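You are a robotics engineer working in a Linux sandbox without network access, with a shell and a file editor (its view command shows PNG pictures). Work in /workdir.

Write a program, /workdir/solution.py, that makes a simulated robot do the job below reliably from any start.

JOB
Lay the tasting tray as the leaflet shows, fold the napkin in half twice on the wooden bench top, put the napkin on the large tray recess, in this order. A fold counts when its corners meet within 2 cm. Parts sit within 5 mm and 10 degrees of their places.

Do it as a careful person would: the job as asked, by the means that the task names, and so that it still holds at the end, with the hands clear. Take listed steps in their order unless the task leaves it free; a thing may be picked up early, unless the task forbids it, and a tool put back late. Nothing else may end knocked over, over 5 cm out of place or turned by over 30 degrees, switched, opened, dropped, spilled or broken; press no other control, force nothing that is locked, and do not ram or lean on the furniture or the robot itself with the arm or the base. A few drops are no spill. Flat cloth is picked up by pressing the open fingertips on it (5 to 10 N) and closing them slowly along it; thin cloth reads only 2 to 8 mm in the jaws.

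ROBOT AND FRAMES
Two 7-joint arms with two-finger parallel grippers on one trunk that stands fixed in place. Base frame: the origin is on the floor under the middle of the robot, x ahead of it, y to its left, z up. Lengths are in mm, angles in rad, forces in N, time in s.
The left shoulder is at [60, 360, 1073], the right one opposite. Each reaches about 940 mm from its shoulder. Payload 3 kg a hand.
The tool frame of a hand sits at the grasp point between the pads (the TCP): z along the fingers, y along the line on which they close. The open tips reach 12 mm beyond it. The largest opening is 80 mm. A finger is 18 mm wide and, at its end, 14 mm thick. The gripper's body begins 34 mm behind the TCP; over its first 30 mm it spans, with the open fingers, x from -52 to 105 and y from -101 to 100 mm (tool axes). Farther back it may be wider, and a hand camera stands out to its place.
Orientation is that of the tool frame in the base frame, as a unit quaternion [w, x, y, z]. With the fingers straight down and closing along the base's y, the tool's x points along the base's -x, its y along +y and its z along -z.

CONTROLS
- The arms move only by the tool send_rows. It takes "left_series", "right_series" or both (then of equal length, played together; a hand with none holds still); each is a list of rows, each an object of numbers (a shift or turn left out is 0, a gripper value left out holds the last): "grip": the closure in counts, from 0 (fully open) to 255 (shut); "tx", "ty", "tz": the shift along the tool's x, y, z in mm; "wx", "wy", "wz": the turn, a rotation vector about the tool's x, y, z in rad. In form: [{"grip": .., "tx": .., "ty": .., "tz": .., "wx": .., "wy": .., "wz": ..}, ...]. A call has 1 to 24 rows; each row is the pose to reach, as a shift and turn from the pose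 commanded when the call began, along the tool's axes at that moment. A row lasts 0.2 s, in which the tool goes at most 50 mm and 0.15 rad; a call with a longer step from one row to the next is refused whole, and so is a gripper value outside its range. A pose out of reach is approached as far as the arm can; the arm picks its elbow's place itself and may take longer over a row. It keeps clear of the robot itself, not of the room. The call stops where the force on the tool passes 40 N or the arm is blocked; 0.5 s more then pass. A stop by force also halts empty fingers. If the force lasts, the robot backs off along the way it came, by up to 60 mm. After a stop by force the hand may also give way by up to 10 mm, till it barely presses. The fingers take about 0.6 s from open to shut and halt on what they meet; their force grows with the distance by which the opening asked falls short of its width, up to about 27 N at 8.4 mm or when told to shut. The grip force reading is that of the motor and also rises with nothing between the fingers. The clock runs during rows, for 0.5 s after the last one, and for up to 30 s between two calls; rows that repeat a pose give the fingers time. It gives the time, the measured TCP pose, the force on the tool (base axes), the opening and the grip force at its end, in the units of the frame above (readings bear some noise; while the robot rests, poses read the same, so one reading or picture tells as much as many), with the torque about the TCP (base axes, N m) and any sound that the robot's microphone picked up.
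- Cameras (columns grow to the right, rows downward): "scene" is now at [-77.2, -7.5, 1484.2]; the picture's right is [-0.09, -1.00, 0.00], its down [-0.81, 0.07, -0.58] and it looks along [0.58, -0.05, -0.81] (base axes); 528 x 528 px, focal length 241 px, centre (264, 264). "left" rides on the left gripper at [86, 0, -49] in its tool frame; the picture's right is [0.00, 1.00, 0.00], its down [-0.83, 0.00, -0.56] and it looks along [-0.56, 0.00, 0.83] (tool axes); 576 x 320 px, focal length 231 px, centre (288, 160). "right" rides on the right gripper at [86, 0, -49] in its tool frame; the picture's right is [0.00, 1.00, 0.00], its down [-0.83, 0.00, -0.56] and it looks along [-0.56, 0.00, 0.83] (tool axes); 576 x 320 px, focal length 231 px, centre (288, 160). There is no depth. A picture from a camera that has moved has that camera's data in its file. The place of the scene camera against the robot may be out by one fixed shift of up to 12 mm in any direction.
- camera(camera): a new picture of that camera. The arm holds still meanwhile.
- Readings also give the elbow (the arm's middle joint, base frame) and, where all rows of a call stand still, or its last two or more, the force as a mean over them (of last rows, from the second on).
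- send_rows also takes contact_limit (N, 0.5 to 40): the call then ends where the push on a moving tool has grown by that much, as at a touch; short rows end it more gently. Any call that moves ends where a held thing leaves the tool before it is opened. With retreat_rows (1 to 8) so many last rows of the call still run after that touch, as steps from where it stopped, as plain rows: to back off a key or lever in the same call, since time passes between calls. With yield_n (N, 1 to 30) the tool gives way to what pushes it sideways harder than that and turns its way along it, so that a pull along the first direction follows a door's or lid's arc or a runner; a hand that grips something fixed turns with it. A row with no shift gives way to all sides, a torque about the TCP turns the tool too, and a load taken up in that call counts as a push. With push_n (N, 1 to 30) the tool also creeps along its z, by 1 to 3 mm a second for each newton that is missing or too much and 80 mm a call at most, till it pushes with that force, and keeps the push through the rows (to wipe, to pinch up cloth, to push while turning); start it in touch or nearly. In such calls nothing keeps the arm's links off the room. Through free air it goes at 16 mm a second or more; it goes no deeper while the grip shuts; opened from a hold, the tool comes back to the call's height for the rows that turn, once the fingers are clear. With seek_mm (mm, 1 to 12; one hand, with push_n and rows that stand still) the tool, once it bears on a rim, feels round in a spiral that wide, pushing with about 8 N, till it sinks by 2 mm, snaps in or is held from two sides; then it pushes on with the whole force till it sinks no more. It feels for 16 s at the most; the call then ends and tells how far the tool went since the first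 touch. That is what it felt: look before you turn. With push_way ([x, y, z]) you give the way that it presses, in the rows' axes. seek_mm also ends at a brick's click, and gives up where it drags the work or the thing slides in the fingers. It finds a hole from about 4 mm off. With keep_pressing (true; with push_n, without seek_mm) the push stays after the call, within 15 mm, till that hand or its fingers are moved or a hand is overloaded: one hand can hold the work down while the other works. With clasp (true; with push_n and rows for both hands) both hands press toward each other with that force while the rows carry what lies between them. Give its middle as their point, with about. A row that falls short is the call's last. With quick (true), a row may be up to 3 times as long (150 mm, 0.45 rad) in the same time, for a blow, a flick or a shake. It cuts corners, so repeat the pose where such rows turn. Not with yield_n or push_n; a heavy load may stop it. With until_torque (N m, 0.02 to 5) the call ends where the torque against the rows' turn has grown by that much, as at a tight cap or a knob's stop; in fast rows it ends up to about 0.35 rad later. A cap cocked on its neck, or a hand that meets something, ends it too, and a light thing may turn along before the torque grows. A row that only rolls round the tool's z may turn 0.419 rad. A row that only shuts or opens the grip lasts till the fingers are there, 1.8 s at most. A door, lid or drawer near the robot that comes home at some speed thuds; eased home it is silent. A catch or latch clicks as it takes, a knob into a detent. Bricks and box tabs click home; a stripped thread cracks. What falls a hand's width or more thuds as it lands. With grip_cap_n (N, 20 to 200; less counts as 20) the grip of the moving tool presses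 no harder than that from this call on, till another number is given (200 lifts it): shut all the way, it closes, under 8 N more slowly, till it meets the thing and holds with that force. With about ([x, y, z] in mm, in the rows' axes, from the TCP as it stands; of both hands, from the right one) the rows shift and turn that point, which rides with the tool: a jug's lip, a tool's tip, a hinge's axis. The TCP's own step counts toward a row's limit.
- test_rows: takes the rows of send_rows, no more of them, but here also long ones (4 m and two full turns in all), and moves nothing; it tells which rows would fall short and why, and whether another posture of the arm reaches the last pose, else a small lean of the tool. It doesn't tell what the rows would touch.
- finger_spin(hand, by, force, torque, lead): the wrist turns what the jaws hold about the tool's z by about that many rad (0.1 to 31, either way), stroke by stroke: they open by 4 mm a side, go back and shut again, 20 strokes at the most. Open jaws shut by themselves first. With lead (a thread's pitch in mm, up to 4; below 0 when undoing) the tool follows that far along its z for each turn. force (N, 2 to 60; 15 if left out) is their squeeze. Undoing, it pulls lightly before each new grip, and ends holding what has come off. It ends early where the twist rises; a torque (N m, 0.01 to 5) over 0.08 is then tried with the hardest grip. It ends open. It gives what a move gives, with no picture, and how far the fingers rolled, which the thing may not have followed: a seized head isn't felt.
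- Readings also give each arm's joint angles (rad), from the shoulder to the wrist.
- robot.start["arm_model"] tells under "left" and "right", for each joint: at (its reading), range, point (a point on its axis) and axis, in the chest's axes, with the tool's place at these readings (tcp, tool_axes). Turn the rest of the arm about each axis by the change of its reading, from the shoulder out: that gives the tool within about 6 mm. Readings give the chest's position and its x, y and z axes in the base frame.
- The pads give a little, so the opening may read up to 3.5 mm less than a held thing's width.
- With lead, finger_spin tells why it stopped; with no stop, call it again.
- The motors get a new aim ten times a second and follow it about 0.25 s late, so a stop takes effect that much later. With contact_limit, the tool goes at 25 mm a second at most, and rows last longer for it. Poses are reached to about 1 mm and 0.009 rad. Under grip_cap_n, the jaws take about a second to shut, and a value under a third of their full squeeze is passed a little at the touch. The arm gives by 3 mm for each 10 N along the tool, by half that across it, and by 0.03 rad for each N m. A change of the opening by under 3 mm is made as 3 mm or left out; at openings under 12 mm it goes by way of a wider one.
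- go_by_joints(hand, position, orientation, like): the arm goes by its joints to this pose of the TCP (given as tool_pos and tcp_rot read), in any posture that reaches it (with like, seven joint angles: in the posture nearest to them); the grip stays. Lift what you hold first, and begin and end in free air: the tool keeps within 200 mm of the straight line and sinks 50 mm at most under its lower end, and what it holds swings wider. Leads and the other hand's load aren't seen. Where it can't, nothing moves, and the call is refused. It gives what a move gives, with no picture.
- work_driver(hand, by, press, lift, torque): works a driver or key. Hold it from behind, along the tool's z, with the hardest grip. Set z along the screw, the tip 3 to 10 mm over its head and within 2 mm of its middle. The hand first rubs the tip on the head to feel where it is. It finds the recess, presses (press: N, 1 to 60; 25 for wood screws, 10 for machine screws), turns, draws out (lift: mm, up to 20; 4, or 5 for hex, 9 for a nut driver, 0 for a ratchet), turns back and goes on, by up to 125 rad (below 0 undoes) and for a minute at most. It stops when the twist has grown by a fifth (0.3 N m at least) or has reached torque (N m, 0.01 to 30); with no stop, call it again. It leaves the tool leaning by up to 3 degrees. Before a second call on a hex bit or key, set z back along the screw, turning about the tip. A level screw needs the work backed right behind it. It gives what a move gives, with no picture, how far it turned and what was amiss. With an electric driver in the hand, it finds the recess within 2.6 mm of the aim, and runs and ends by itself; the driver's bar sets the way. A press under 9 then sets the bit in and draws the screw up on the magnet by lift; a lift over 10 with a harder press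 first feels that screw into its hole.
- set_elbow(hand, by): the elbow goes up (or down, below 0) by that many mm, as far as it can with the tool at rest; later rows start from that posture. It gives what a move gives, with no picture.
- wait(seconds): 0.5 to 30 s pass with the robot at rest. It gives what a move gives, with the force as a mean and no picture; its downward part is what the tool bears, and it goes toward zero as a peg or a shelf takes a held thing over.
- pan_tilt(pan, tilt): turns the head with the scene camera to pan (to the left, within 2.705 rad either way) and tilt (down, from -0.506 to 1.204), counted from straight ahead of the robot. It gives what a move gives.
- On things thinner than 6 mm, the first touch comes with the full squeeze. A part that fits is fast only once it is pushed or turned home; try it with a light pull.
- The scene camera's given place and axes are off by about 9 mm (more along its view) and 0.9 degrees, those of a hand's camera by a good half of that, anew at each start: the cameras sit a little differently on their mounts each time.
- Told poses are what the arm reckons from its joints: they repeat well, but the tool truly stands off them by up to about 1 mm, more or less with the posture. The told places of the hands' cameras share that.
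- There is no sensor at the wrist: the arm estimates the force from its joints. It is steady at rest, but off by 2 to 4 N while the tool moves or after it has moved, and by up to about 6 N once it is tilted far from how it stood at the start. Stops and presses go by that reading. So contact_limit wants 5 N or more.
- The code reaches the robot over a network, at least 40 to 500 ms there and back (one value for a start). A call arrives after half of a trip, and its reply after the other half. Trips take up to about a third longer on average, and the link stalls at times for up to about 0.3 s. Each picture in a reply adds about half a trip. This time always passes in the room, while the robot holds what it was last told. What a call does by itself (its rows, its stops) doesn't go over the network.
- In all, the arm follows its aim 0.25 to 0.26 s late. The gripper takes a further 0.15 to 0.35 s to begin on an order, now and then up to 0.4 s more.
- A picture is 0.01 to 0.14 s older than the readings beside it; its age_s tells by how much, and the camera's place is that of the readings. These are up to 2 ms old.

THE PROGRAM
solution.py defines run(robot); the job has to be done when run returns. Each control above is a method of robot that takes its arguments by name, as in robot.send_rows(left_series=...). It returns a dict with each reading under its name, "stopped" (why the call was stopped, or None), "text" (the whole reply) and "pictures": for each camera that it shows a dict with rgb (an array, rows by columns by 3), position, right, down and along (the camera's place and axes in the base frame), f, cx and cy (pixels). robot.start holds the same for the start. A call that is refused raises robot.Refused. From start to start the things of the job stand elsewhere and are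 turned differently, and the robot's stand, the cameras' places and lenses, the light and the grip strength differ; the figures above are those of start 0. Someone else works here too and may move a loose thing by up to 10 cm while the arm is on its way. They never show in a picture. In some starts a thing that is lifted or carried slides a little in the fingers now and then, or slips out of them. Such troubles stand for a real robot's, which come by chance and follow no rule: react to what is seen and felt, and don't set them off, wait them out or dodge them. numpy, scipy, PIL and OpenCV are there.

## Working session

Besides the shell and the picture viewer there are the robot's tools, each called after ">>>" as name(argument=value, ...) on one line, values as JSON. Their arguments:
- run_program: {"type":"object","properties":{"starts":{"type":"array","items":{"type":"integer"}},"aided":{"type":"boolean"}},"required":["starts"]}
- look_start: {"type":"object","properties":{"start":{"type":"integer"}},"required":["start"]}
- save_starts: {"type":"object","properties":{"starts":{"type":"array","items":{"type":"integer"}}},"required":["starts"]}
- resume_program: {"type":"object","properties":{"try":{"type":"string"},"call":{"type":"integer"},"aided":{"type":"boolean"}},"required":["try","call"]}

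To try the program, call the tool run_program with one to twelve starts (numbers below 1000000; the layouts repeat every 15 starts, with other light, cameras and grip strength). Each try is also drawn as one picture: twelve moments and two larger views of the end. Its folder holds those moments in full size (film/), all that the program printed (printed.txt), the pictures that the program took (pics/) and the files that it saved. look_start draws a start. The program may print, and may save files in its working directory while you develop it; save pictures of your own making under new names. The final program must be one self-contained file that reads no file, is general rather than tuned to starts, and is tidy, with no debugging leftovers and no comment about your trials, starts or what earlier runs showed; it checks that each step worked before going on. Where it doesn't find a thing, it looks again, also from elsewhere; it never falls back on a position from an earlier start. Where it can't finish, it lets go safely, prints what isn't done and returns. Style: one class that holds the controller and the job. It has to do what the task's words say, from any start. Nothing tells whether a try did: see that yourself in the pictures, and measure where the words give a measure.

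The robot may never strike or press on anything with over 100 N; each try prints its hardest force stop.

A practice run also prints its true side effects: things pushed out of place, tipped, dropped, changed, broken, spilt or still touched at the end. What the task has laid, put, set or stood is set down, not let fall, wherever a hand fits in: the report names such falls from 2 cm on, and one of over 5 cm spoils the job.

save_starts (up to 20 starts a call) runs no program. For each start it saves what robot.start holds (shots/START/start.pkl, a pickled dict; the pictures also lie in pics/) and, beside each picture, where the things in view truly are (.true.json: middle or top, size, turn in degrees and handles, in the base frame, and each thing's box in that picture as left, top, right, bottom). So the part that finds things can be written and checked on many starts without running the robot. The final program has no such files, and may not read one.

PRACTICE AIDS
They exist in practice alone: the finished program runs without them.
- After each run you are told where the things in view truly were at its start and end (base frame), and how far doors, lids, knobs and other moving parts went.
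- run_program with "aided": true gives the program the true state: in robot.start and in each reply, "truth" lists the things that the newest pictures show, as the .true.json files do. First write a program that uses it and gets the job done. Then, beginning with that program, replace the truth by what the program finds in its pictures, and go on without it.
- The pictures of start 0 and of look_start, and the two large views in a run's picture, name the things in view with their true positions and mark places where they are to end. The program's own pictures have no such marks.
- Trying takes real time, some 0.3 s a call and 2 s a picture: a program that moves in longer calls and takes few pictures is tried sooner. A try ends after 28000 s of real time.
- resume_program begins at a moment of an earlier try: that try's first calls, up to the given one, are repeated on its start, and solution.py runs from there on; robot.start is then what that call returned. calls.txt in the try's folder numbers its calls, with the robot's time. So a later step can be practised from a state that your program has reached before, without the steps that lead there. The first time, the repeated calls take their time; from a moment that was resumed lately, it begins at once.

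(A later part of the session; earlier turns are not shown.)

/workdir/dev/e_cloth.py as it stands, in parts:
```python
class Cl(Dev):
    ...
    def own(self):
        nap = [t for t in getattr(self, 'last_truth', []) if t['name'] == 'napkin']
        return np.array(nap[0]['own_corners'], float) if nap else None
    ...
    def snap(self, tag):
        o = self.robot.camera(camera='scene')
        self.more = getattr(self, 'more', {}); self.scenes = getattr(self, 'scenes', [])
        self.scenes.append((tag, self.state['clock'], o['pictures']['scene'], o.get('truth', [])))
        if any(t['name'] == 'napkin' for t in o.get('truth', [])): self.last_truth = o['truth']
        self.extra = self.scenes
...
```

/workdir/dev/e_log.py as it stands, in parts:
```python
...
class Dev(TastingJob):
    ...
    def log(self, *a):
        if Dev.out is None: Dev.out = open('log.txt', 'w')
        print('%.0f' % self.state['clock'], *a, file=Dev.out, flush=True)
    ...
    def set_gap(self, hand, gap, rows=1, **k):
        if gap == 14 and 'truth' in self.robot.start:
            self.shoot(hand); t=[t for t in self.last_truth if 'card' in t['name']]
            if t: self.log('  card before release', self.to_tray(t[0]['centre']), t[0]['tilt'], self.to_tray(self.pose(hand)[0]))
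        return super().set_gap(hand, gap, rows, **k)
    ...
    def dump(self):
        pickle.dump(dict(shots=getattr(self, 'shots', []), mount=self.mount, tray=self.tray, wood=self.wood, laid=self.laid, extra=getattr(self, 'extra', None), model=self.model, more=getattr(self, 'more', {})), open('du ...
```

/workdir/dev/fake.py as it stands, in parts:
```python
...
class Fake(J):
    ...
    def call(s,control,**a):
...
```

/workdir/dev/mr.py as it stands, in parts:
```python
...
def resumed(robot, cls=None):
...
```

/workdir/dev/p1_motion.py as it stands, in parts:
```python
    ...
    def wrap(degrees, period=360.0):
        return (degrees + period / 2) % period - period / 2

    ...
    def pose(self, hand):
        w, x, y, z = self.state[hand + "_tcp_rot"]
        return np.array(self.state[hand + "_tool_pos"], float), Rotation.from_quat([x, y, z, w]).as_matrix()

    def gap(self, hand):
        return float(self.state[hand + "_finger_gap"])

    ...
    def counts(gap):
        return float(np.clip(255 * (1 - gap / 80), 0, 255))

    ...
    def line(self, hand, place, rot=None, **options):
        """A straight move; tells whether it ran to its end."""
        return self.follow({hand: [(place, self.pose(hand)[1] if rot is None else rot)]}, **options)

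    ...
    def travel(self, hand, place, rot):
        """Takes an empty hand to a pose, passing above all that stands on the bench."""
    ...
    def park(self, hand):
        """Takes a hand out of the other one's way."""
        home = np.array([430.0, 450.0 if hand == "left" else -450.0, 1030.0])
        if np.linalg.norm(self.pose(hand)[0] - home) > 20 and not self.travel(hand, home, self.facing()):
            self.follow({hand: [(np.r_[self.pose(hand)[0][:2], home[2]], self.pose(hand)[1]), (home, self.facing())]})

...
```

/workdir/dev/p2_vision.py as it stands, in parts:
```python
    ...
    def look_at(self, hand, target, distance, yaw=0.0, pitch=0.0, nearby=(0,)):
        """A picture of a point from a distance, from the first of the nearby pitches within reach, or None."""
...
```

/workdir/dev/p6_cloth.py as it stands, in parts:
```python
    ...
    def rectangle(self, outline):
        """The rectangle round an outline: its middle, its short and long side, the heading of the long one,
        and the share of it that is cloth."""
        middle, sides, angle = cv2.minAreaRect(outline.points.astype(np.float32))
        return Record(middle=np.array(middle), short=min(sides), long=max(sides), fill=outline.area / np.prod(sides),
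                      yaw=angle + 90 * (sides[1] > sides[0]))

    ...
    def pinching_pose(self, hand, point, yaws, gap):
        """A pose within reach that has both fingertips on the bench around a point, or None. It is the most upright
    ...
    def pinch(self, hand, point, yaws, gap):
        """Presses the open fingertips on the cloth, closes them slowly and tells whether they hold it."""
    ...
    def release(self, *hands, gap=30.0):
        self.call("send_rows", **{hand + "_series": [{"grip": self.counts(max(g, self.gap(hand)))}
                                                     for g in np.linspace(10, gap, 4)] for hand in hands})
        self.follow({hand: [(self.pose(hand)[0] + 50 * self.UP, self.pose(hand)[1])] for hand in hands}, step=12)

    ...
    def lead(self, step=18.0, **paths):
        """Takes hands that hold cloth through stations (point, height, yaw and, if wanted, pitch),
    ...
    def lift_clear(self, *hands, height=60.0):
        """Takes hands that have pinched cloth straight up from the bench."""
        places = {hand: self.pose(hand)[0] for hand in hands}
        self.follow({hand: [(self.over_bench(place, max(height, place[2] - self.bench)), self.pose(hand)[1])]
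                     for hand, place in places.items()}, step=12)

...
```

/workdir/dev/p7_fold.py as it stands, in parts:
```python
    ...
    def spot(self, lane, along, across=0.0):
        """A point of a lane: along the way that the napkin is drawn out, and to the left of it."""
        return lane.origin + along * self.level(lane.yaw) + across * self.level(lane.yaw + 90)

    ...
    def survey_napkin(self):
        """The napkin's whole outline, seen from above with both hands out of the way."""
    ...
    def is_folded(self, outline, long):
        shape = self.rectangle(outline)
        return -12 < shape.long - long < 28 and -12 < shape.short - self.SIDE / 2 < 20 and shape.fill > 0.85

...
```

View /tmp/a.png

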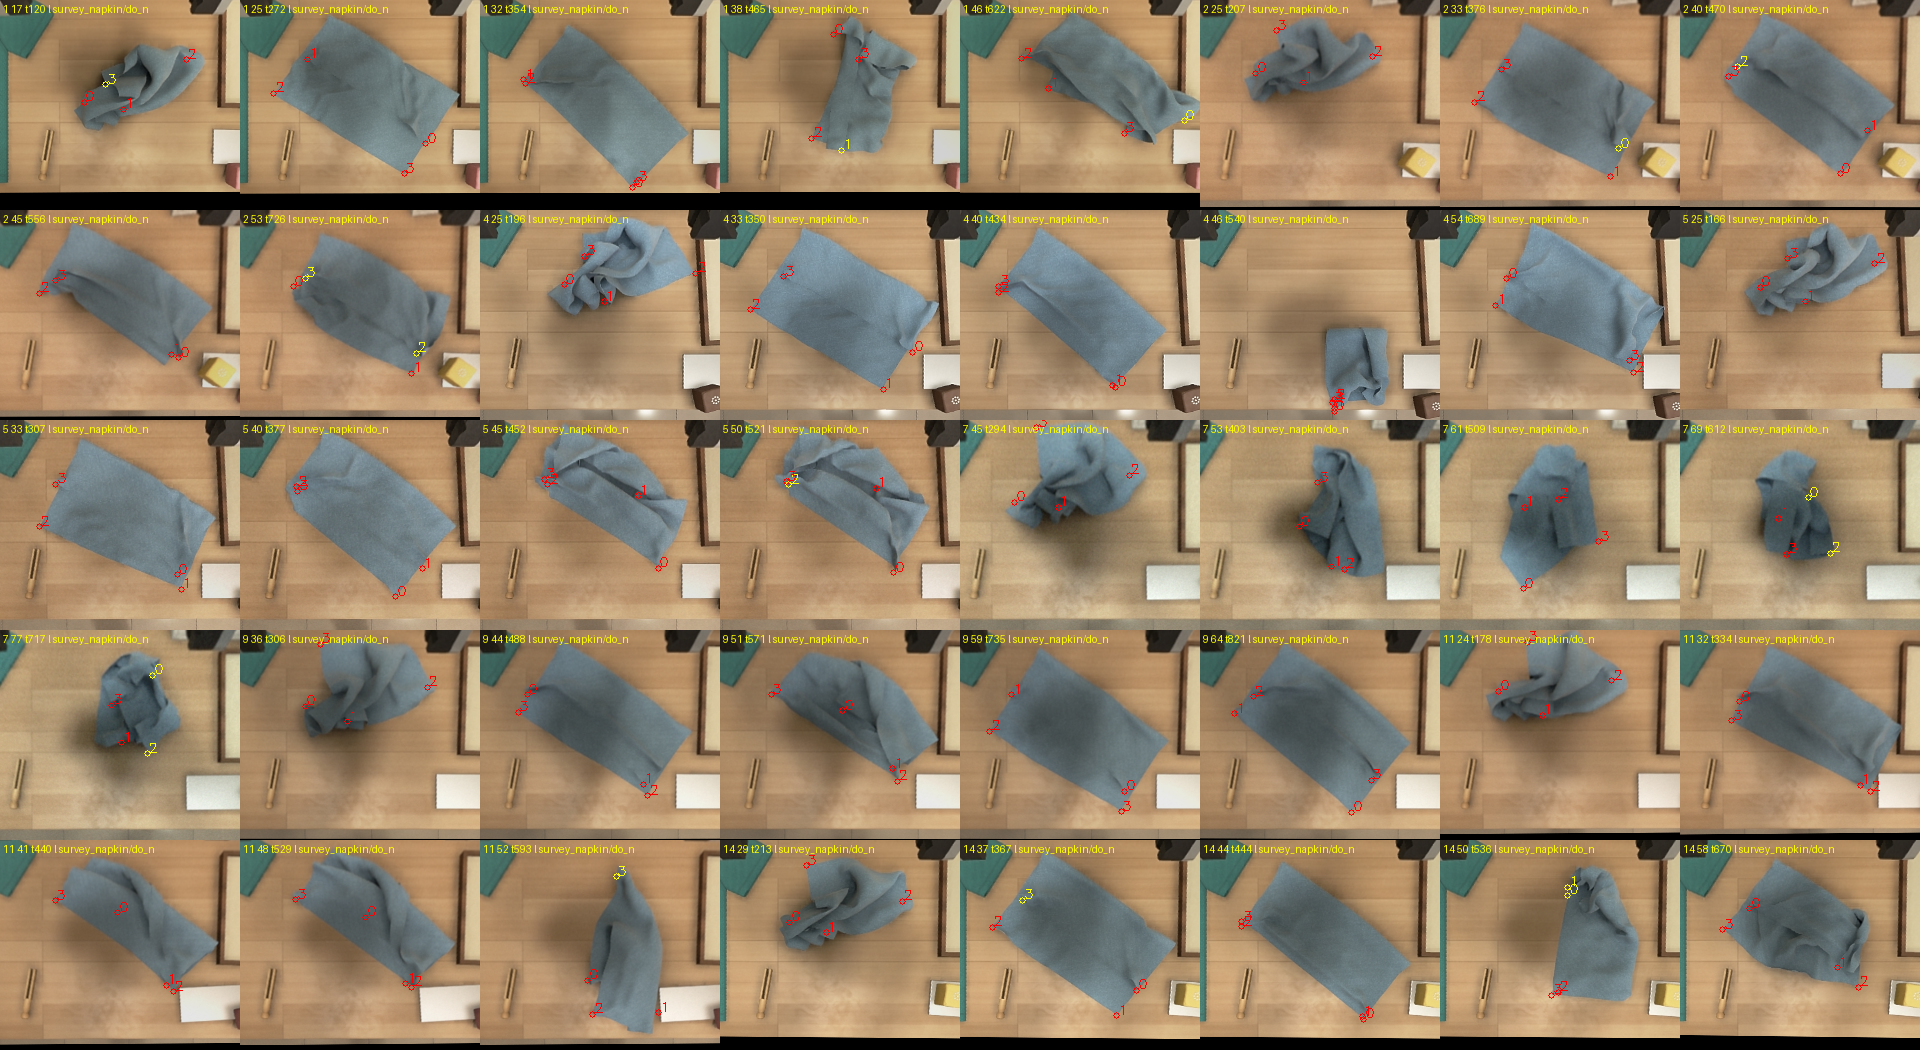

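```bash
cd /workdir/dev; for s in 1 2 5 9 11 14; do echo "== $s"; awk '/STEP take_two/{n++} n==1' ../runs/027_start$s/log.txt | grep -v "^.* route\|inspect" | awk '/STEP first_fold/{m++} m<=1' | cut -c1-130 | sed 's/  */ /g' | head -42; done
```

```text
== 1
120 STEP take_two_corners
136 pinch l True [779. 140. 754.] y43 p0 gap 2.2 c2@46 c1@105
147 hung ('l', 2.2, 'c2@63 c3@204') ('r', 13.5, 'c1@644 c3@645')
162 hangs [ 6. 59. -293.] [[2.0, 4.0, -7.0], [-15.0, -59.0, 77.0]]
172 caught 1.9 y70 c0@35 c1@84
189 stretch 242 -> 322 of 331
191 hung ('l', 2.2, 'c2@62 c1@199') ('r', 1.9, 'c0@37 c3@113')
214 corner [773. 231.] -29 open 92 blunt 4 True True c1@1
228 pinch l True [790. 223. 754.] y-29 p-0 gap 2.2 c1@11 c2@109
240 stretch 220 -> 244 of 310
244 hung ('l', 1.9, 'c1@11 c0@268') ('r', 1.9, 'c0@39 c1@249')
252 STEP lay_loosely
272 corner [761. 420.] -78 open 86 blunt 3 True True c2@4
272 corner [603. 160.] 13 open 92 blunt 2 True True c3@1
272 STEP first_fold
277 corner [763. 421.] -78 open 85 blunt 2 True True c2@1
283 corner [604. 161.] 13 open 93 blunt 2 True True c3@1
298 pinch l True [768. 403. 753.] y-78 p0 gap 2.2 c2@19 c1@75
312 pinch r True [623. 166. 754.] y13 p0 gap 1.6 c3@17 c0@54
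323 hung ('l', 2.2, 'c2@18 c1@282') ('r', 1.6, 'c3@16 c2@286')
334 corner [785. 396.] -80 open 96 blunt 2 True True c1@7
334 corner [588. 169.] 8 open 84 blunt 3 True True c0@1
354 MARK folded 300.0 True 321x158 fill 0.92 ([((0, 3), 14), ((1, 2), 19)], [[-29.0, -144.0], [23.0, 159.0], [18.0, 152.0], [-15.0
354 STEP second_fold
361 corner [685. 76.] 90 open 91 blunt 2 True True c3@141
369 corner [575. 183.] -0 open 89 blunt 2 True True c0@1
383 pinch l True [595. 183. 753.] y-1 p1 gap 2.4 c3@7 c0@17
403 pinch r True [685. 95. 754.] y91 p0 gap 2.2 c3@127 c0@134
415 hung ('l', 2.2, 'c3@8 c0@16') ('r', 2.2, 'c3@126 c0@135')
425 corner [591. 199.] -30 open 93 blunt 1 True True c1@2
425 corner [ 755. -116.] 111 open 27 blunt inf True False c2@354
430 SHORT {'left': (array([640.4, 203.4, 809.5]), array([606.8, 193.9, 760.9]), array([-0.4, 0.7, 0.6, 2. , -0.6, 0.6, 0.1]
430 NOTE a hand that held the napkin was stopped
436 SHORT {'right': (array([726.9, -0.9, 870.8]), array([711.2, 27.5, 864.8]), array([ 0. , 1. , 0.5, 1.3, 0.5, 0.9, -1.8
465 corner [681. 301.] -79 open 103 blunt 1 True True c2@9
465 corner [650. 171.] 40 open 104 blunt 2 True True c1@75
== 2
207 STEP take_two_corners
228 pinch l True [804. 166. 754.] y24 p0 gap 5.5 c2@72 c1@73
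240 hung ('l', 1.8, 'c2@78 c1@237') ('r', 13.8, 'c1@629 c2@639')
258 hangs [ -48. 44. -377.] [[5.0, 0.0, -8.0], [122.0, -39.0, 73.0]]
274 caught 1.8 y55 c0@36 c1@131
290 stretch 325 -> 379 of 415
292 hung ('l', 1.8, 'c2@67 c1@214') ('r', 1.8, 'c0@27 c3@266')
316 corner [684. 171.] -11 open 97 blunt 2 True True c3@1
330 pinch l True [702. 168. 753.] y-11 p0 gap 2.0 c3@13 c1@91
343 stretch 220 -> 239 of 310
347 hung ('l', 2.0, 'c3@12 c0@253') ('r', 1.8, 'c0@27 c3@247')
356 STEP lay_loosely
376 corner [747. 377.] -79 open 97 blunt 1 True True c2@6
376 corner [599. 111.] 19 open 96 blunt 1 True True c1@2
376 STEP first_fold
381 corner [746. 380.] -76 open 90 blunt 2 True True c2@3
388 corner [598. 110.] 20 open 91 blunt 2 True True c1@1
402 pinch l True [752. 363. 754.] y-76 p0 gap 2.3 c2@20 c3@59
425 pinch r True [615. 118. 753.] y20 p0 gap 0.9 c1@20 c0@39
436 hung ('l', 2.2, 'c2@20 c3@274') ('r', 0.8, 'c1@36 c0@277')
446 corner [802. 360.] -92 open 124 blunt 1 True False c3@8
446 corner [600. 131.] 8 open 89 blunt 4 True True c0@3
450 STEP lay_loosely
470 corner [802. 364.] -96 open 110 blunt 3 True True c3@10
470 corner [600. 130.] 9 open 86 blunt 5 True True c0@3
== 5
166 STEP take_two_corners
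181 pinch l True [809. 23. 755.] y-144 p-22 gap 2.1 c2@46 c1@94
191 hung ('l', 2.0, 'c2@64 c1@231') ('r', 13.6, 'c3@499 c1@523')
202 hangs [ -10. 62. -356.] [[4.0, -5.0, -9.0], [46.0, -119.0, 79.0]]
210 caught 1.8 y55 c0@31 c1@128
223 stretch 304 -> 337 of 395
224 hung ('l', 2.0, 'c2@52 c1@212') ('r', 1.8, 'c0@31 c1@261')
252 corner [670. 138.] -19 open 91 blunt 3 True True c3@2
265 pinch l True [688. 131. 753.] y-19 p0 gap 2.1 c3@13 c1@44
276 stretch 222 -> 269 of 310
280 hung ('l', 2.0, 'c3@14 c0@286') ('r', 1.8, 'c0@31 c1@260')
286 STEP lay_loosely
307 corner [736. 281.] -70 open 88 blunt 2 True True c2@3
307 corner [617. 2.] 21 open 97 blunt 1 True True c1@5
307 STEP first_fold
311 corner [737. 283.] -70 open 90 blunt 2 True True c2@1
316 corner [617. 1.] 21 open 95 blunt 0 True True c1@5
329 pinch l True [744. 264. 753.] y-70 p0 gap 2.2 c2@21 c3@66
341 pinch r True [634. 10. 754.] y21 p1 gap 1.8 c0@10 c1@26
349 hung ('l', 2.2, 'c2@21 c3@281') ('r', 1.8, 'c1@25 c2@287')
358 corner [817. 266.] -99 open 133 blunt 1 True False c2@12
358 corner [598. 51.] 3 open 80 blunt 4 True True c0@1
360 STEP lay_loosely
377 corner [818. 269.] -101 open 117 blunt 1 True False c2@20
377 corner [600. 50.] 2 open 86 blunt 2 True True c0@4
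== 9
306 STEP take_two_corners
331 pinch l True [912. 221. 756.] y-182 p-30 gap 9.9 c3@69 c1@148
342 hung ('l', 9.6, 'c3@79 c2@227') ('r', 13.6, 'c1@576 c3@673')
359 hangs [ -10. -62. -338.] [[-2.0, -0.0, -5.0], [-40.0, 118.0, 64.0]]
368 caught 1.4 y70 c1@42 c0@135
384 stretch 287 -> 366 of 376
386 hung ('l', 2.0, 'c3@77 c2@209') ('r', 1.7, 'c1@48 c2@257')
417 corner [620. 230.] -10 open 84 blunt 3 True True c0@1
443 pinch l True [638. 226. 753.] y-10 p0 gap 2.3 c0@20 c2@153
459 stretch 222 -> 300 of 310
463 hung ('l', 2.0, 'c0@20 c3@280') ('r', 1.2, 'c1@47 c2@264')
470 STEP lay_loosely
488 corner [787. 387.] -79 open 92 blunt 3 True True c3@1
488 corner [623. 130.] 12 open 91 blunt 1 True True c2@4
488 STEP first_fold
493 corner [785. 390.] -80 open 88 blunt 5 True True c3@3
498 corner [620. 129.] 11 open 91 blunt 2 True True c2@2
513 pinch l True [790. 372. 753.] y-80 p-0 gap 2.0 c3@10 c0@15
528 pinch r True [639. 135. 754.] y11 p0 gap 2.3 c1@11 c2@17
538 hung ('l', 2.0, 'c3@10 c1@268') ('r', 2.3, 'c1@10 c2@17')
548 corner [775. 248.] -116 open 25 blunt inf False False c0@33
548 corner [747. 197.] 46 open 25 blunt inf False False c0@47
552 STEP lay_loosely
571 corner [825. 355.] -85 open 91 blunt 3 True True c3@7
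571 corner [662. 118.] 7 open 105 blunt 0 True True c1@11
== 11
178 STEP take_two_corners
202 pinch l True [913. 257. 755.] y-170 p-30 gap 6.1 c3@29 c0@121
213 hung ('l', 1.8, 'c3@34 c0@263') ('r', 13.7, 'c1@596 c2@618')
228 hangs [ -55. -16. -365.] [[-17.0, -11.0, -21.0], [17.0, 16.0, 81.0]]
238 caught 1.8 y55 c1@38 c2@71
253 stretch 314 -> 385 of 404
254 hung ('l', 1.8, 'c3@34 c0@266') ('r', 1.8, 'c1@39 c2@241')
280 corner [681. 193.] -18 open 85 blunt 2 True True c0@2
294 pinch l True [700. 187. 753.] y-17 p0 gap 2.2 c0@19 c2@55
305 stretch 222 -> 246 of 310
308 hung ('l', 2.2, 'c0@20 c1@248') ('r', 1.8, 'c1@26 c2@239')
316 STEP lay_loosely
334 corner [768. 352.] -71 open 92 blunt 3 True True c3@1
334 corner [631. 78.] 18 open 90 blunt 2 True True c2@5
334 STEP first_fold
338 corner [769. 355.] -76 open 86 blunt 3 True True c3@2
344 corner [629. 77.] 19 open 88 blunt 2 True True c2@2
358 pinch l True [774. 338. 753.] y-76 p0 gap 1.8 c3@11 c0@14
375 pinch r False [646. 82. 804.] y19 p-0 gap 29.9 c1@60 c2@64
379 corner [630. 95.] 17 open 87 blunt 1 True True c2@3
395 pinch r True [651. 102. 758.] y17 p0 gap 2.2 c1@21 c2@21
404 hung ('l', 1.8, 'c3@10 c1@266') ('r', 2.2, 'c1@23 c2@28')
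414 corner [785. 256.] -128 open 51 blunt 4 False False c0@49
414 corner [690. 137.] 66 open 8 blunt inf False False c1@48
417 STEP lay_loosely
440 corner [828. 338.] -73 open 104 blunt 1 True True c3@8
440 corner [652. 110.] 5 open 82 blunt 1 True True c2@5
== 14
213 STEP take_two_corners
228 pinch l True [792. 125. 753.] y24 p0 gap 2.1 c2@61 c1@102
239 hung ('l', 2.1, 'c2@79 c3@234') ('r', 13.8, 'c1@598 c2@599')
253 hangs [ 49. 63. -319.] [[4.0, 6.0, -3.0], [-72.0, -56.0, 85.0]]
263 caught 1.8 y100 c0@21 c1@113
278 stretch 274 -> 352 of 363
279 hung ('l', 2.1, 'c2@76 c1@232') ('r', 1.8, 'c0@20 c3@274')
305 corner [690. 163.] -8 open 95 blunt 2 True True c3@2
317 pinch l True [709. 160. 753.] y-8 p0 gap 2.1 c3@13 c1@26
330 stretch 222 -> 270 of 310
333 hung ('l', 2.1, 'c3@11 c0@282') ('r', 1.8, 'c0@17 c3@276')
340 STEP lay_loosely
367 corner [780. 365.] -84 open 96 blunt 1 True True c2@7
367 corner [602. 122.] 8 open 98 blunt 1 True True c1@3
367 STEP first_fold
371 corner [778. 368.] -82 open 91 blunt 1 True True c2@4
377 corner [601. 121.] 10 open 97 blunt 0 True True c1@3
389 pinch l True [782. 350. 753.] y-81 p0 gap 2.4 c2@24 c3@55
402 pinch r True [621. 126. 754.] y10 p1 gap 1.8 c1@24 c0@43
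410 hung ('l', 2.4, 'c2@24 c3@277') ('r', 1.8, 'c1@23 c2@289')
421 corner [784. 347.] -77 open 98 blunt 3 True True c3@5
421 corner [597. 104.] 9 open 85 blunt 3 True True c0@1
444 MARK folded 300.0 True 325x154 fill 0.92 ([((0, 1), 6), ((2, 3), 10)], [[10.0, -149.0], [12.0, -144.0], [21.0, 157.0], [29.0, 
444 STEP second_fold
450 corner [703. 20.] 95 open 91 blunt 1 True True c1@140
458 corner [594. 108.] 8 open 88 blunt 2 True True c0@2
470 pinch l True [613. 110. 754.] y8 p1 gap 2.4 c1@10 c0@21
487 pinch r True [702. 40. 754.] y95 p-0 gap 1.8 c0@114 c1@116
498 hung ('l', 2.4, 'c1@8 c0@24') ('r', 1.8, 'c1@126 c0@137')
508 corner [586. 141.] -19 open 125 blunt 0 True False c3@6
508 corner [ 737. -249.] 80 open 16 blunt inf False False c3@425
508 NOTE the lower corners are not in sight
536 corner [643. 211.] -52 open 91 blunt 1 True True c3@4
536 corner [629. 72.] 36 open 95 blunt 8 True False c2@128
```

```bash
cd /workdir/dev; cat mr.py build.py dd.py; grep -n "" ../runs/027_start14/calls.txt | awk 'NR>0' | grep -n " 44[0-9]\.[0-9]" | head; head -3 ../runs/027_start14/calls.txt | cut -c1-200; cat p2_vision.py
```

```text
# mr.py MARKER e_x.py RUN... : dev build for resume_program at the (last) log line of each RUN that holds MARKER (RUN@call gives the call)
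import sys,pickle,base64,glob,build,os,re
S=[]
for run in sys.argv[3:]:
    run,*at=run.split('@')
    d='/workdir/runs/'+run
    D=pickle.load(open(d+'/dump.pkl','rb')); D.pop('shots'); D.pop('extra',None)
    calls=[(int(l.split()[0]),float(l.split()[1]),l.split()[3]) for l in open(d+'/calls.txt') if l[0].isdigit()]
    if at: c=[x for x in calls if x[0]==int(at[0])][0]
    else:
        t=float([l for l in open(d+'/log.txt') if re.search(sys.argv[1],l)][-1].split()[0])
        c=[x for x in calls if x[1]<t+0.9][-1]
    S.append((c[1],D)); print(run,c)
src=build.source().rstrip('\n')+'\n'+open('e_log.py').read()+open('e_cloth.py').read()+'''
import base64
def resumed(robot, cls=None):
    S = pickle.loads(base64.b64decode(%r))
    D = min(S, key=lambda s: abs(s[0] - robot.start['clock']))[1]
    robot.start.setdefault('arm_model', D['model'])
    j = (cls or Cl)(robot)
    j.mount, j.tray, j.wood, j.laid = D['mount'], D['tray'], D['wood'], D['laid']
    j.more = dict(D.get('more', {}))
    for k, v in j.more.items(): setattr(j, k, v)
    return j
'''%base64.b64encode(pickle.dumps(S)).decode()+open(sys.argv[2]).read()
open('/workdir/solution.py','w').write(src); compile(src,'s','exec')
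import sys,glob,os
# build.py [experiment file]  -> /workdir/solution.py
here=os.path.dirname(os.path.abspath(__file__))
def source():
    return ''.join(open(f).read() for f in sorted(glob.glob(here+'/p[0-9]*_*.py')))
def module():
    g={}; exec(compile(source(),'job','exec'),g); return g
if __name__=='__main__':
    s=source().rstrip('\n')+'\n'
    tail=''.join(open(f).read() for f in sys.argv[1:]) if len(sys.argv)>1 else '\n\ndef run(robot):\n    TastingJob(robot).work()\n'
    open('/workdir/solution.py','w').write(s+tail)
    compile(s+tail,'solution','exec')
import build,pickle,numpy as np,cv2,glob
from tl import *
from types import SimpleNamespace as N
np.set_printoptions(precision=1,suppress=True,linewidth=170)
J=build.module()['TastingJob']
start=pickle.load(open('/workdir/shots/0/start.pkl','rb'))
def dump(run):
    d=pickle.load(open(sorted(glob.glob('/workdir/runs/'+run))[-1]+'/dump.pkl','rb'))
    j=J(N(start=start)); j.mount=d['mount']; j.tray=d['tray']; j.wood=d['wood']; j.extra=d.get('extra')
    V=[]
    for i,s in enumerate(d['shots']):
        v=j.as_view(s['hand'],s['pic'],s['tool'],s['gap']); v.truth=s['truth']; v.tag=s['tag']; v.index=i; v.clock=s['clock']; v.tray=s['tray']; v.other=s['other']; V.append(v)
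    return j,V
def zoom(v,box=None,s=3):
    im=v.rgb.astype(np.uint8)
    im=cv2.resize(im,None,fx=s,fy=s,interpolation=cv2.INTER_CUBIC)
    return im
def dots(im,px,s,c,r=1):
    for p in np.reshape(px,(-1,2)):
        if np.isfinite(p).all(): cv2.circle(im,(int(round((p[0]+.5)*s)),int(round((p[1]+.5)*s))),r,c,-1)
218:218:218 440.3 s send_rows
219:219:219 441.4 s send_rows
220:220:220 444.3 s go_by_joints
221:221:221 444.5 s camera
222:222:222 446.1 s send_rows
1 2.4 s go_by_joints
2 4.4 s send_rows
3 4.6 s camera
    # ------------------------------------------------------------------ pictures

    def as_view(self, hand, picture, tool, gap):
        """A hand camera's picture with all that is needed to measure in it."""
        rgb = np.asarray(picture["rgb"], np.float32)[..., :3]
        view = Record(hand=hand, rgb=rgb, smooth=cv2.GaussianBlur(rgb, (0, 0), 0.7), tool=tool, gap=gap,
                      place=np.array(picture["position"], float), f=float(picture["f"]),
                      axes=Rotation.from_matrix(np.array([picture[k] for k in ("right", "down", "along")]).T).as_matrix(),
                      centre=np.array([picture["cx"], picture["cy"]], float) - 0.5)
        view.clear = self.clear_of_fingers(view)
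        return view

    def shoot(self, hand):
        picture = self.robot.camera(camera=hand)["pictures"][hand]
        return self.as_view(hand, picture, self.pose(hand), self.gap(hand))

    def camera_pose(self, view, mount=None):
        """Where the camera truly is: its told pose corrected by the measured error of its mount."""
        mount = self.mount[view.hand] if mount is None else mount
        return view.place + view.axes @ mount[:3], view.axes @ cv2.Rodrigues(np.radians(mount[3:]))[0]

    def project(self, view, points, mount=None):
        place, axes = self.camera_pose(view, mount)
        local = (np.asarray(points, float) - place) @ axes
        return view.centre + view.f * local[..., :2] / np.maximum(local[..., 2:], 1.0)

    def rays(self, view, pixels):
        place, axes = self.camera_pose(view)
        flat = (np.asarray(pixels, float) - view.centre) / view.f
        return place, self.unit(np.concatenate([flat, np.ones_like(flat[..., :1])], -1) @ axes.T)

    def on_level(self, view, pixels, height):
        """The points at this height that the pixels show."""
        place, ways = self.rays(view, pixels)
        return place + ways * (height - place[2]) / np.minimum(ways[..., 2:], -1e-3)

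    @staticmethod
    def sample(image, pixels):
        """The image's values at fractional pixels; zero outside it."""
        flat = np.asarray(pixels, np.float32).reshape(-1, 2)
        width = 1024
        padded = np.zeros((-(-len(flat) // width) * width, 2), np.float32)
        padded[:len(flat)] = np.clip(flat, -1e4, 1e4)
        values = cv2.remap(image.astype(np.float32, copy=False), padded.reshape(-1, width, 2), None, cv2.INTER_LINEAR)
        return values.reshape(len(padded), -1)[:len(flat)].reshape(np.shape(pixels)[:-1] + image.shape[2:])

    def clear_of_fingers(self, view):
        """A mask of the pixels that the hand's own fingers do not cover."""
        mask = np.ones(view.rgb.shape[:2], np.uint8)
        place, rot = view.tool
        slack = 1.5 if self.mount[view.hand].any() else 9.0
        for side in (-1, 1):
            corners = [(x * (half + slack), side * (view.gap / 2 + y), z)
                       for z, half, inner, outer in ((self.TIP + slack, 9, 0, 14), (-10, 9, 0, 17), (-34, 11, 0, 28))
                       for x in (-1, 1) for y in (inner - slack, outer + slack)]
            pixels = self.project(view, place + np.array(corners) @ rot.T)
            cv2.fillConvexPoly(mask, cv2.convexHull(np.round(pixels).astype(np.int32)), 0)
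        mask[:2], mask[-2:], mask[:, :2], mask[:, -2:] = 0, 0, 0, 0
        return mask.astype(np.float32)

    def look_at(self, hand, target, distance, yaw=0.0, pitch=0.0, nearby=(0,)):
        """A picture of a point from a distance, from the first of the nearby pitches within reach, or None."""
        for extra in nearby:
            rot = self.facing(yaw, pitch + extra)
            place = np.asarray(target, float) - rot @ (self.CAMERA_IN_TOOL + distance * np.array([-0.56, 0.0, 0.83]))
            if self.travel(hand, place, rot):
                return self.shoot(hand)
        return None

    @staticmethod
    def grid(low, high, cell, height):
        """Level points in rows along x and columns along y."""
        xs, ys = np.arange(low[0], high[0], cell), np.arange(low[1], high[1], cell)
        return np.stack(np.broadcast_arrays(xs[:, None], ys[None, :], height), -1).astype(float)

    def edge_offsets(self, view, pixels, normals, reach, image, sign):
        """How far along each normal the image has its steepest step, and how steep that is.
        sign 1 wants it brighter along the normal, -1 darker and 0 takes any change of colour."""
        steps = np.arange(-reach - 1, reach + 1.25, 0.5)
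        along = np.array([-1.0, 0.0, 1.0])[:, None, None, None] * normals[:, None, ::-1] * [1, -1]
        line = pixels[:, None] + steps[:, None] * normals[:, None]
        profile = self.sample(image, line + along).mean(0)
        slope = profile[:, 2:] - profile[:, :-2]
        slope = sign * slope if sign else np.linalg.norm(slope, axis=-1)
        best = np.argmax(slope * (1 - 0.3 * (steps[1:-1] / (reach + 1)) ** 2), 1)
        inner = np.clip(best, 1, slope.shape[1] - 2)
        before, peak, after = (slope[np.arange(len(best)), inner + k] for k in (-1, 0, 1))
        shift = np.clip(0.5 * (before - after) / np.minimum(before - 2 * peak + after, -1e-6), -1, 1)
        seen = (self.sample(view.clear, line).min(1) > 0.99) & (best == inner)
        return steps[1:-1][inner] + 0.5 * shift, np.where(seen, peak, 0.0)

    def image_normals(self, view, points, tangents, outward):
        """The pixels of points on edges, and the edges' normals in the picture, on the outward side."""
        pixels = self.project(view, points)
        normals = self.unit(self.project(view, points + tangents) - pixels)[:, ::-1] * [1, -1]
        side = np.sum(normals * (self.project(view, points + outward) - pixels), 1)
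        return pixels, normals * np.where(side < 0, -1, 1)[:, None]
```

```bash
cd /workdir/dev
cat > e_m.py <<'E'


def rel(j, tag, look=None):
    j.snap(tag); C = j.own()
    D = np.linalg.norm(C[:, None] - C, axis=-1)[np.triu_indices(4, 1)]
    j.log('MARK', tag, (C - j.pose('left')[0]).round().tolist(), 'pairs', D.round(), 'gap', j.gap('left'))

def run(robot):
    j = resumed(robot)
    j.lane = Record(origin=j.more['lane'], yaw=j.LANE_YAW); j.brink = Record(origin=j.more['brink'], yaw=0.0)
    try:
        o = j.survey_napkin(); j.is_folded(o, 300.0)
        strip = j.rectangle(o)
        yaw = j.wrap(strip.yaw - 90, 180)
        j.pinch('left', strip.middle, (yaw,), 44); rel(j, 'pinched')
        j.lead(8, left=[(strip.middle, 80, yaw)]); rel(j, 'up80')
        j.lead(10, left=[(strip.middle, 200, yaw)]); rel(j, 'up200')
        j.lead(18, left=[(j.spot(j.brink, -45, 40), 200, -90)]); j.call('wait', seconds=1.0); rel(j, 'front')
        for y in (90, 50):
            j.look_at('right', j.pose('left')[0] - [0, 0, 80], 280, y, 70, (0, -8, -20))
        j.park('right')
        j.lead(14, left=[(j.spot(j.brink, -45, 40), 45, -90), (j.spot(j.brink, 60, 40), 35, -90)]); rel(j, 'edge')
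        j.lead(14, left=[(j.spot(j.brink, 200, 40), 30, -90), (j.spot(j.brink, 215, 40), 20, -90)]); rel(j, 'laid')
        j.release('left')
        o = j.survey_napkin(); j.is_folded(o, 150.0)
    except Exception:
        j.log(traceback.format_exc())
    j.dump()
E
python3 mr.py x e_m.py 027_start14@221
```

```text
027_start14 (221, 444.5, 'camera')
```

>>> resume_program(try="027_start14", call=221, aided=true)

```text
start 14: the program ran to its end; ended at 510 s after 38 calls; force stops 0; side effects: none; picture: runs/028_start14/film.png
truly, at the start (base frame, mm): tasting tray middle [822.0, -214.0, 747.0], turned -91.0 degrees; flavour card middle [611.0, 154.0, 773.0], turned -65.0 degrees; iced petit four middle [639.0, -12.0, 763.0], turned 83.0 degrees; iced petit four middle [681.0, 148.0, 758.0], turned -133.0 degrees; iced petit four middle [632.0, -202.0, 763.0], turned -91.0 degrees; iced petit four middle [627.0, -99.0, 763.0], turned -96.0 degrees; cake fork middle [665.0, -389.0, 746.0], turned 13.0 degrees; cake fork middle [602.0, -406.0, 746.0], turned -169.0 degrees; napkin middle [806.0, 206.0, 757.0], its own corners [[786.0, 296.0, 742.0], [765.0, 223.0, 741.0], [828.0, 71.0, 741.0], [899.0, 263.0, 741.0]], 31% lying open; wooden bench top top [874.0, 320.0, 740.0], turned -90.0 degrees; large tray recess top [824.0, -112.0, 749.0], turned -91.0 degrees; sample plate middle [624.0, -137.0, 743.0], turned -94.0 degrees; clothes peg middle [642.0, 345.0, 748.0], turned -10.0 degrees
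truly, at the end (base frame, mm): tasting tray middle [822.0, -214.0, 747.0], turned -91.0 degrees; flavour card middle [899.0, -316.0, 782.0], turned -91.0 degrees; iced petit four middle [639.0, -12.0, 763.0], turned 83.0 degrees; iced petit four middle [832.0, -324.0, 767.0], turned -1.0 degrees; iced petit four middle [632.0, -202.0, 763.0], turned -91.0 degrees; iced petit four middle [627.0, -99.0, 763.0], turned -96.0 degrees; cake fork middle [665.0, -389.0, 746.0], turned 13.0 degrees; cake fork middle [602.0, -406.0, 746.0], turned -169.0 degrees; napkin middle [673.0, 171.0, 747.0], its own corners [[523.0, 171.0, 718.0], [629.0, 251.0, 744.0], [635.0, 267.0, 747.0], [726.0, 160.0, 741.0]], 32% lying open; wooden bench top top [874.0, 320.0, 740.0], turned -90.0 degrees; large tray recess top [824.0, -112.0, 749.0], turned -91.0 degrees; clothes peg middle [642.0, 345.0, 748.0], turned -10.0 degrees; sample plate middle [624.0, -137.0, 743.0], turned -94.0 degrees
```

```bash
cd /workdir/dev; cat ../runs/028_start14/log.txt | cut -c1-220; cat hs.py; ls ../runs/028_start14
```

```text
447 MARK folded 300.0 True 325x154 fill 0.92 ([((0, 1), 6), ((2, 3), 10)], [[10.0, -149.0], [12.0, -144.0], [21.0, 157.0], [29.0, 162.0]], [1.0, 2.0, 1.0, 1.0])
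460 pinch l True [753. 184. 754.] y-38 p0 gap 1.8 c2@160 c1@160
460 MARK pinched [[-155.0, -72.0, -12.0], [-146.0, -65.0, -10.0], [16.0, 159.0, -12.0], [33.0, 162.0, -12.0]] pairs [ 12. 287. 300. 276. 289.  17.] gap 1.8
463 MARK up80 [[-154.0, -74.0, -75.0], [-141.0, -37.0, -75.0], [-5.0, 147.0, -75.0], [37.0, 163.0, -72.0]] pairs [ 39. 267. 304. 229. 268.  45.] gap 1.8
466 MARK up200 [[-63.0, -83.0, -199.0], [-41.0, 43.0, -164.0], [-44.0, 64.0, -159.0], [74.0, 90.0, -199.0]] pairs [133. 154. 221.  22. 129. 127.] gap 1.8
472 hung ('l', 1.8, 'c1@174 c2@176')
472 MARK front [[-12.0, -48.0, -263.0], [19.0, 53.0, -164.0], [38.0, 66.0, -159.0], [118.0, -9.0, -197.0]] pairs [145. 162. 151.  24. 121. 116.] gap 1.8
494 MARK edge [[-110.0, -28.0, -202.0], [-100.0, 59.0, -96.0], [-81.0, 87.0, -100.0], [-1.0, -15.0, -34.0]] pairs [137. 156. 201.  34. 138. 145.] gap 1.8
498 MARK laid [[-248.0, -4.0, -42.0], [-142.0, 76.0, -16.0], [-136.0, 92.0, -12.0], [-45.0, -15.0, -20.0]] pairs [135. 150. 204.  17. 133. 141.] gap 1.8
509 MARK folded 150.0 False 257x182 fill 0.65 ([((1, 2), 17), ((1, 3), 133), ((0, 1), 135), ((2, 3), 141), ((0, 2), 150), ((0, 3), 205)], [[-83.0, -137.0], [-42.0, -11.0], [-46.0, 6.0], [90.0, -30.0]], [-22.0, 4.0, 7.0, 
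import sys,glob,pickle
from dd import *
# hs.py RUN cols size [i j ...]: crops of the scene pictures taken while the napkin hangs
def crop(pic,truth,size):
    pos=np.array(pic['position']); A=np.array([pic[k] for k in('right','down','along')])
    pr=lambda p:(lambda l:np.array([pic['cx'],pic['cy']])+pic['f']*l[...,:2]/l[...,2:])((np.array(p,float)-pos)@A.T)
    t=[t for t in truth if t['name']=='napkin']
    if not t: return np.zeros((size,size,3),np.uint8)
    C=pr(t[0]['own_corners']); c=(C.max(0)+C.min(0))/2; h=70; s=size/(2*h)
    M=np.array([[s,0,size/2-s*c[0]],[0,s,size/2-s*c[1]]])
    im=cv2.warpAffine(np.asarray(pic['rgb'])[...,:3].astype(np.uint8),M,(size,size),flags=cv2.INTER_CUBIC)
    for k,p in enumerate(C): 
        q=tuple(int(v) for v in (p-c)*s+size/2); cv2.circle(im,q,2,(255,0,0),-1); cv2.putText(im,str(k),(q[0]+3,q[1]-3),0,0.45,(255,255,0))
    return im
if __name__=='__main__':
    ims=[];lab=[]
    for name in sys.argv[1].split(','):
        D=pickle.load(open('/workdir/runs/%s/dump.pkl'%name,'rb'))
        for i,(tag,clock,pic,truth) in enumerate(D['extra']):
            if len(sys.argv)<=4 or str(i) in sys.argv[4:]: ims.append(crop(pic,truth,int(sys.argv[3]))); lab.append('%s %d t%.0f'%(name[9:],i,clock))
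    sheet(ims,int(sys.argv[2]),'/tmp/a.png',lab,1); print(len(ims))
calls.txt
dump.pkl
film
film.png
log.txt
pics
printed.txt
solution.py
```

```bash
cd /workdir/dev; cat > e_m.py <<'E'


def rel(j, tag, look=None):
    j.snap(tag); C = j.own()
    D = np.linalg.norm(C[:, None] - C, axis=-1)[np.triu_indices(4, 1)]
    j.log('MARK', tag, (C - j.pose('left')[0]).round().tolist(), 'pairs', D.round(), 'gap', j.gap('left'))

def pinch(self, hand, point, yaw, gap, force, per=6):
    place, rot = self.pinching_pose(hand, point, (yaw,), gap)
    self.set_gap(hand, gap)
    self.travel(hand, place + 50 * self.UP, rot); self.line(hand, place + 24 * self.UP, rot, step=12)
    self.line(hand, place - 6 * self.UP, rot, step=1.6, contact_limit=6)
    self.call("send_rows", **{hand + "_series": [{}] * 8}, push_n=force)
    rows = [{}, {}] + [{"grip": self.counts(g)} for g in np.linspace(gap, 0, int(gap / per) + 1)]
    self.call("send_rows", **{hand + "_series": rows}, push_n=force)

def run(robot):
    j = resumed(robot)
    j.lane = Record(origin=j.more['lane'], yaw=j.LANE_YAW); j.brink = Record(origin=j.more['brink'], yaw=0.0)
    try:
        o = j.survey_napkin(); j.is_folded(o, 300.0)
        strip = j.rectangle(o)
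        yaw = j.wrap(strip.yaw - 90, 180)
        for gap, force in ((78, 10), (50, 22), (78, 4)):
            pinch(j, 'left', strip.middle, yaw, gap, force); rel(j, 'pinched %d %d' % (gap, force))
            j.lead(8, left=[(strip.middle, 70, yaw)]); rel(j, 'up70')
            j.lead(8, left=[(strip.middle, 20, yaw)])
            j.release('left', gap=70)
            o = j.survey_napkin(); j.is_folded(o, 300.0)
    except Exception:
        j.log(traceback.format_exc())
    j.dump()
E
python3 mr.py x e_m.py 027_start14@221
```

```text
027_start14 (221, 444.5, 'camera')
```

>>> resume_program(try="027_start14", call=221, aided=true)

```text
start 14: the program ran to its end; ended at 508 s after 26 calls; force stops 0; side effects: tas napkin is still touched; picture: runs/029_start14/film.png
truly, at the start (base frame, mm): tasting tray middle [822.0, -214.0, 747.0], turned -91.0 degrees; flavour card middle [611.0, 154.0, 773.0], turned -65.0 degrees; iced petit four middle [639.0, -12.0, 763.0], turned 83.0 degrees; iced petit four middle [681.0, 148.0, 758.0], turned -133.0 degrees; iced petit four middle [632.0, -202.0, 763.0], turned -91.0 degrees; iced petit four middle [627.0, -99.0, 763.0], turned -96.0 degrees; cake fork middle [665.0, -389.0, 746.0], turned 13.0 degrees; cake fork middle [602.0, -406.0, 746.0], turned -169.0 degrees; napkin middle [806.0, 206.0, 757.0], its own corners [[786.0, 296.0, 742.0], [765.0, 223.0, 741.0], [828.0, 71.0, 741.0], [899.0, 263.0, 741.0]], 31% lying open; wooden bench top top [874.0, 320.0, 740.0], turned -90.0 degrees; large tray recess top [824.0, -112.0, 749.0], turned -91.0 degrees; sample plate middle [624.0, -137.0, 743.0], turned -94.0 degrees; clothes peg middle [642.0, 345.0, 748.0], turned -10.0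 degrees
truly, at the end (base frame, mm): tasting tray middle [822.0, -214.0, 747.0], turned -91.0 degrees; flavour card middle [899.0, -316.0, 782.0], turned -91.0 degrees; iced petit four middle [639.0, -12.0, 763.0], turned 83.0 degrees; iced petit four middle [832.0, -324.0, 767.0], turned -1.0 degrees; iced petit four middle [632.0, -202.0, 763.0], turned -91.0 degrees; iced petit four middle [627.0, -99.0, 763.0], turned -96.0 degrees; cake fork middle [665.0, -389.0, 746.0], turned 13.0 degrees; cake fork middle [602.0, -406.0, 746.0], turned -169.0 degrees; napkin middle [749.0, 195.0, 764.0], its own corners [[631.0, 170.0, 741.0], [639.0, 185.0, 741.0], [735.0, 321.0, 741.0], [751.0, 317.0, 741.0]], 30% lying open; wooden bench top top [874.0, 320.0, 740.0], turned -90.0 degrees; large tray recess top [824.0, -112.0, 749.0], turned -91.0 degrees; clothes peg middle [642.0, 345.0, 748.0], turned -10.0 degrees; sample plate middle [624.0, -137.0, 743.0], turned -94.0 degrees; teal t-shirt middle [819.0, 590.0, 742.0], its own corners (two of the hem, then the upper outer ends) [[587.0, 756.0, 742.0], [587.0, 423.0, 742.0], [933.0, 337.0, 743.0], [933.0, 842.0, 743.0]], the middle of its top edge [1021.0, 590.0, 742.0], 100% lying open; leaflet middle [1069.0, -109.0, 873.0], turned -94.0 degrees
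```

```bash
cd /workdir/dev; cat ../runs/029_start14/log.txt | cut -c1-220; python3 sv.py 029 4 1 survey
```

```text
447 MARK folded 300.0 True 325x154 fill 0.92 ([((0, 1), 6), ((2, 3), 10)], [[10.0, -149.0], [12.0, -144.0], [21.0, 157.0], [29.0, 162.0]], [1.0, 2.0, 1.0, 1.0])
468 MARK pinched 78 10 [[-139.0, -48.0, -13.0], [-132.0, -46.0, -11.0], [2.0, 140.0, -13.0], [14.0, 139.0, -13.0]] pairs [  8. 235. 242. 229. 236.  12.] gap 3.0
470 MARK up70 [[-128.0, -37.0, -62.0], [-124.0, -32.0, -61.0], [-2.0, 129.0, -62.0], [6.0, 124.0, -62.0]] pairs [  7. 209. 209. 202. 202.   9.] gap 3.0
490 MARK folded 300.0 False 263x168 fill 0.85 ([((0, 1), 4), ((2, 3), 9)], [[11.0, -102.0], [9.0, -99.0], [16.0, 138.0], [25.0, 137.0]], [1.0, 1.0, 1.0, 1.0])
505 MARK pinched 50 22 [[-122.0, -28.0, -13.0], [-114.0, -18.0, -10.0], [-0.0, 143.0, -13.0], [7.0, 137.0, -13.0]] pairs [ 13. 210. 209. 197. 197.   9.] gap 4.5
508   SHORT {'left': (array([748.5, 184.5, 794.9]), array([751.7, 184.2, 809.9]), array([ 0.2,  0.9,  0.1,  1.5, -0.1,  0.8, -0.4]))}
508 Traceback (most recent call last):
  File "solution.py", line 1999, in run
    j.lead(8, left=[(strip.middle, 70, yaw)]); rel(j, 'up70')
    ~~~~~~^^^^^^^^^^^^^^^^^^^^^^^^^^^^^^^^^^^
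  File "solution.py", line 1526, in lead
    raise self.Trouble("a hand that held the napkin was stopped")
<run_path>.TastingJob.Trouble: a hand that held the napkin was stopped

2
```

View /tmp/a.png

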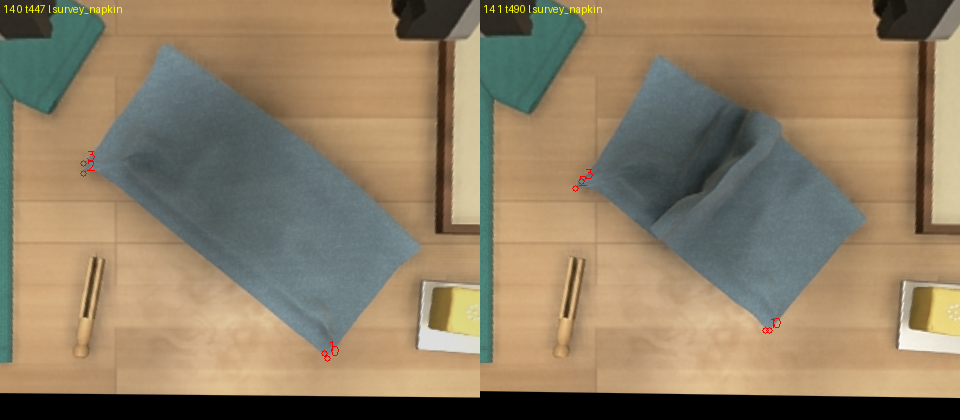

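```bash
cd /workdir/dev; python3 - <<'E'
s=open('e_m.py').read()
i=s.index("        for gap, force in")
s=s[:i]+'''        pinch(j, 'left', strip.middle, yaw, 78, 10); rel(j, 'pinched')
        j.lift_clear('left')
        j.lead(10, left=[(strip.middle, 130, yaw)]); rel(j, 'up130')
        j.lead(10, left=[(strip.middle, 210, yaw)]); rel(j, 'up210')
        j.lead(18, left=[(j.spot(j.brink, -45, 40), 210, -90)]); j.call('wait', seconds=1.0); rel(j, 'front')
        for y in (90, 45):
            j.look_at('right', j.pose('left')[0] - [0, 0, 80], 280, y, 70, (0, -8, -20))
        j.park('right')
        j.lead(14, left=[(j.spot(j.brink, -45, 40), 45, -90), (j.spot(j.brink, 60, 40), 35, -90)]); rel(j, 'edge')
        j.lead(14, left=[(j.spot(j.brink, 200, 40), 30, -90), (j.spot(j.brink, 215, 40), 20, -90)]); rel(j, 'laid')
        j.release('left')
        o = j.survey_napkin(); j.is_folded(o, 150.0)
    except Exception:
        j.log(traceback.format_exc())
    j.dump()
'''
open('e_m.py','w').write(s)
E
python3 mr.py x e_m.py 027_start14@221
```

```text
027_start14 (221, 444.5, 'camera')
```

>>> resume_program(try="027_start14", call=221, aided=true)

```text
start 14: the program ran to its end; ended at 515 s after 37 calls; force stops 0; side effects: none; picture: runs/030_start14/film.png
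truly, at the start (base frame, mm): tasting tray middle [822.0, -214.0, 747.0], turned -91.0 degrees; flavour card middle [611.0, 154.0, 773.0], turned -65.0 degrees; iced petit four middle [639.0, -12.0, 763.0], turned 83.0 degrees; iced petit four middle [681.0, 148.0, 758.0], turned -133.0 degrees; iced petit four middle [632.0, -202.0, 763.0], turned -91.0 degrees; iced petit four middle [627.0, -99.0, 763.0], turned -96.0 degrees; cake fork middle [665.0, -389.0, 746.0], turned 13.0 degrees; cake fork middle [602.0, -406.0, 746.0], turned -169.0 degrees; napkin middle [806.0, 206.0, 757.0], its own corners [[786.0, 296.0, 742.0], [765.0, 223.0, 741.0], [828.0, 71.0, 741.0], [899.0, 263.0, 741.0]], 31% lying open; wooden bench top top [874.0, 320.0, 740.0], turned -90.0 degrees; large tray recess top [824.0, -112.0, 749.0], turned -91.0 degrees; sample plate middle [624.0, -137.0, 743.0], turned -94.0 degrees; clothes peg middle [642.0, 345.0, 748.0], turned -10.0 degrees
truly, at the end (base frame, mm): tasting tray middle [822.0, -214.0, 747.0], turned -91.0 degrees; flavour card middle [899.0, -316.0, 782.0], turned -91.0 degrees; iced petit four middle [639.0, -12.0, 763.0], turned 83.0 degrees; iced petit four middle [832.0, -324.0, 767.0], turned -1.0 degrees; iced petit four middle [632.0, -202.0, 763.0], turned -91.0 degrees; iced petit four middle [627.0, -99.0, 763.0], turned -96.0 degrees; cake fork middle [665.0, -389.0, 746.0], turned 13.0 degrees; cake fork middle [602.0, -406.0, 746.0], turned -169.0 degrees; napkin middle [723.0, 181.0, 746.0], its own corners [[644.0, 252.0, 741.0], [648.0, 251.0, 750.0], [656.0, 262.0, 746.0], [662.0, 257.0, 748.0]], 25% lying open; wooden bench top top [874.0, 320.0, 740.0], turned -90.0 degrees; large tray recess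 top [824.0, -112.0, 749.0], turned -91.0 degrees; clothes peg middle [642.0, 345.0, 748.0], turned -10.0 degrees
```

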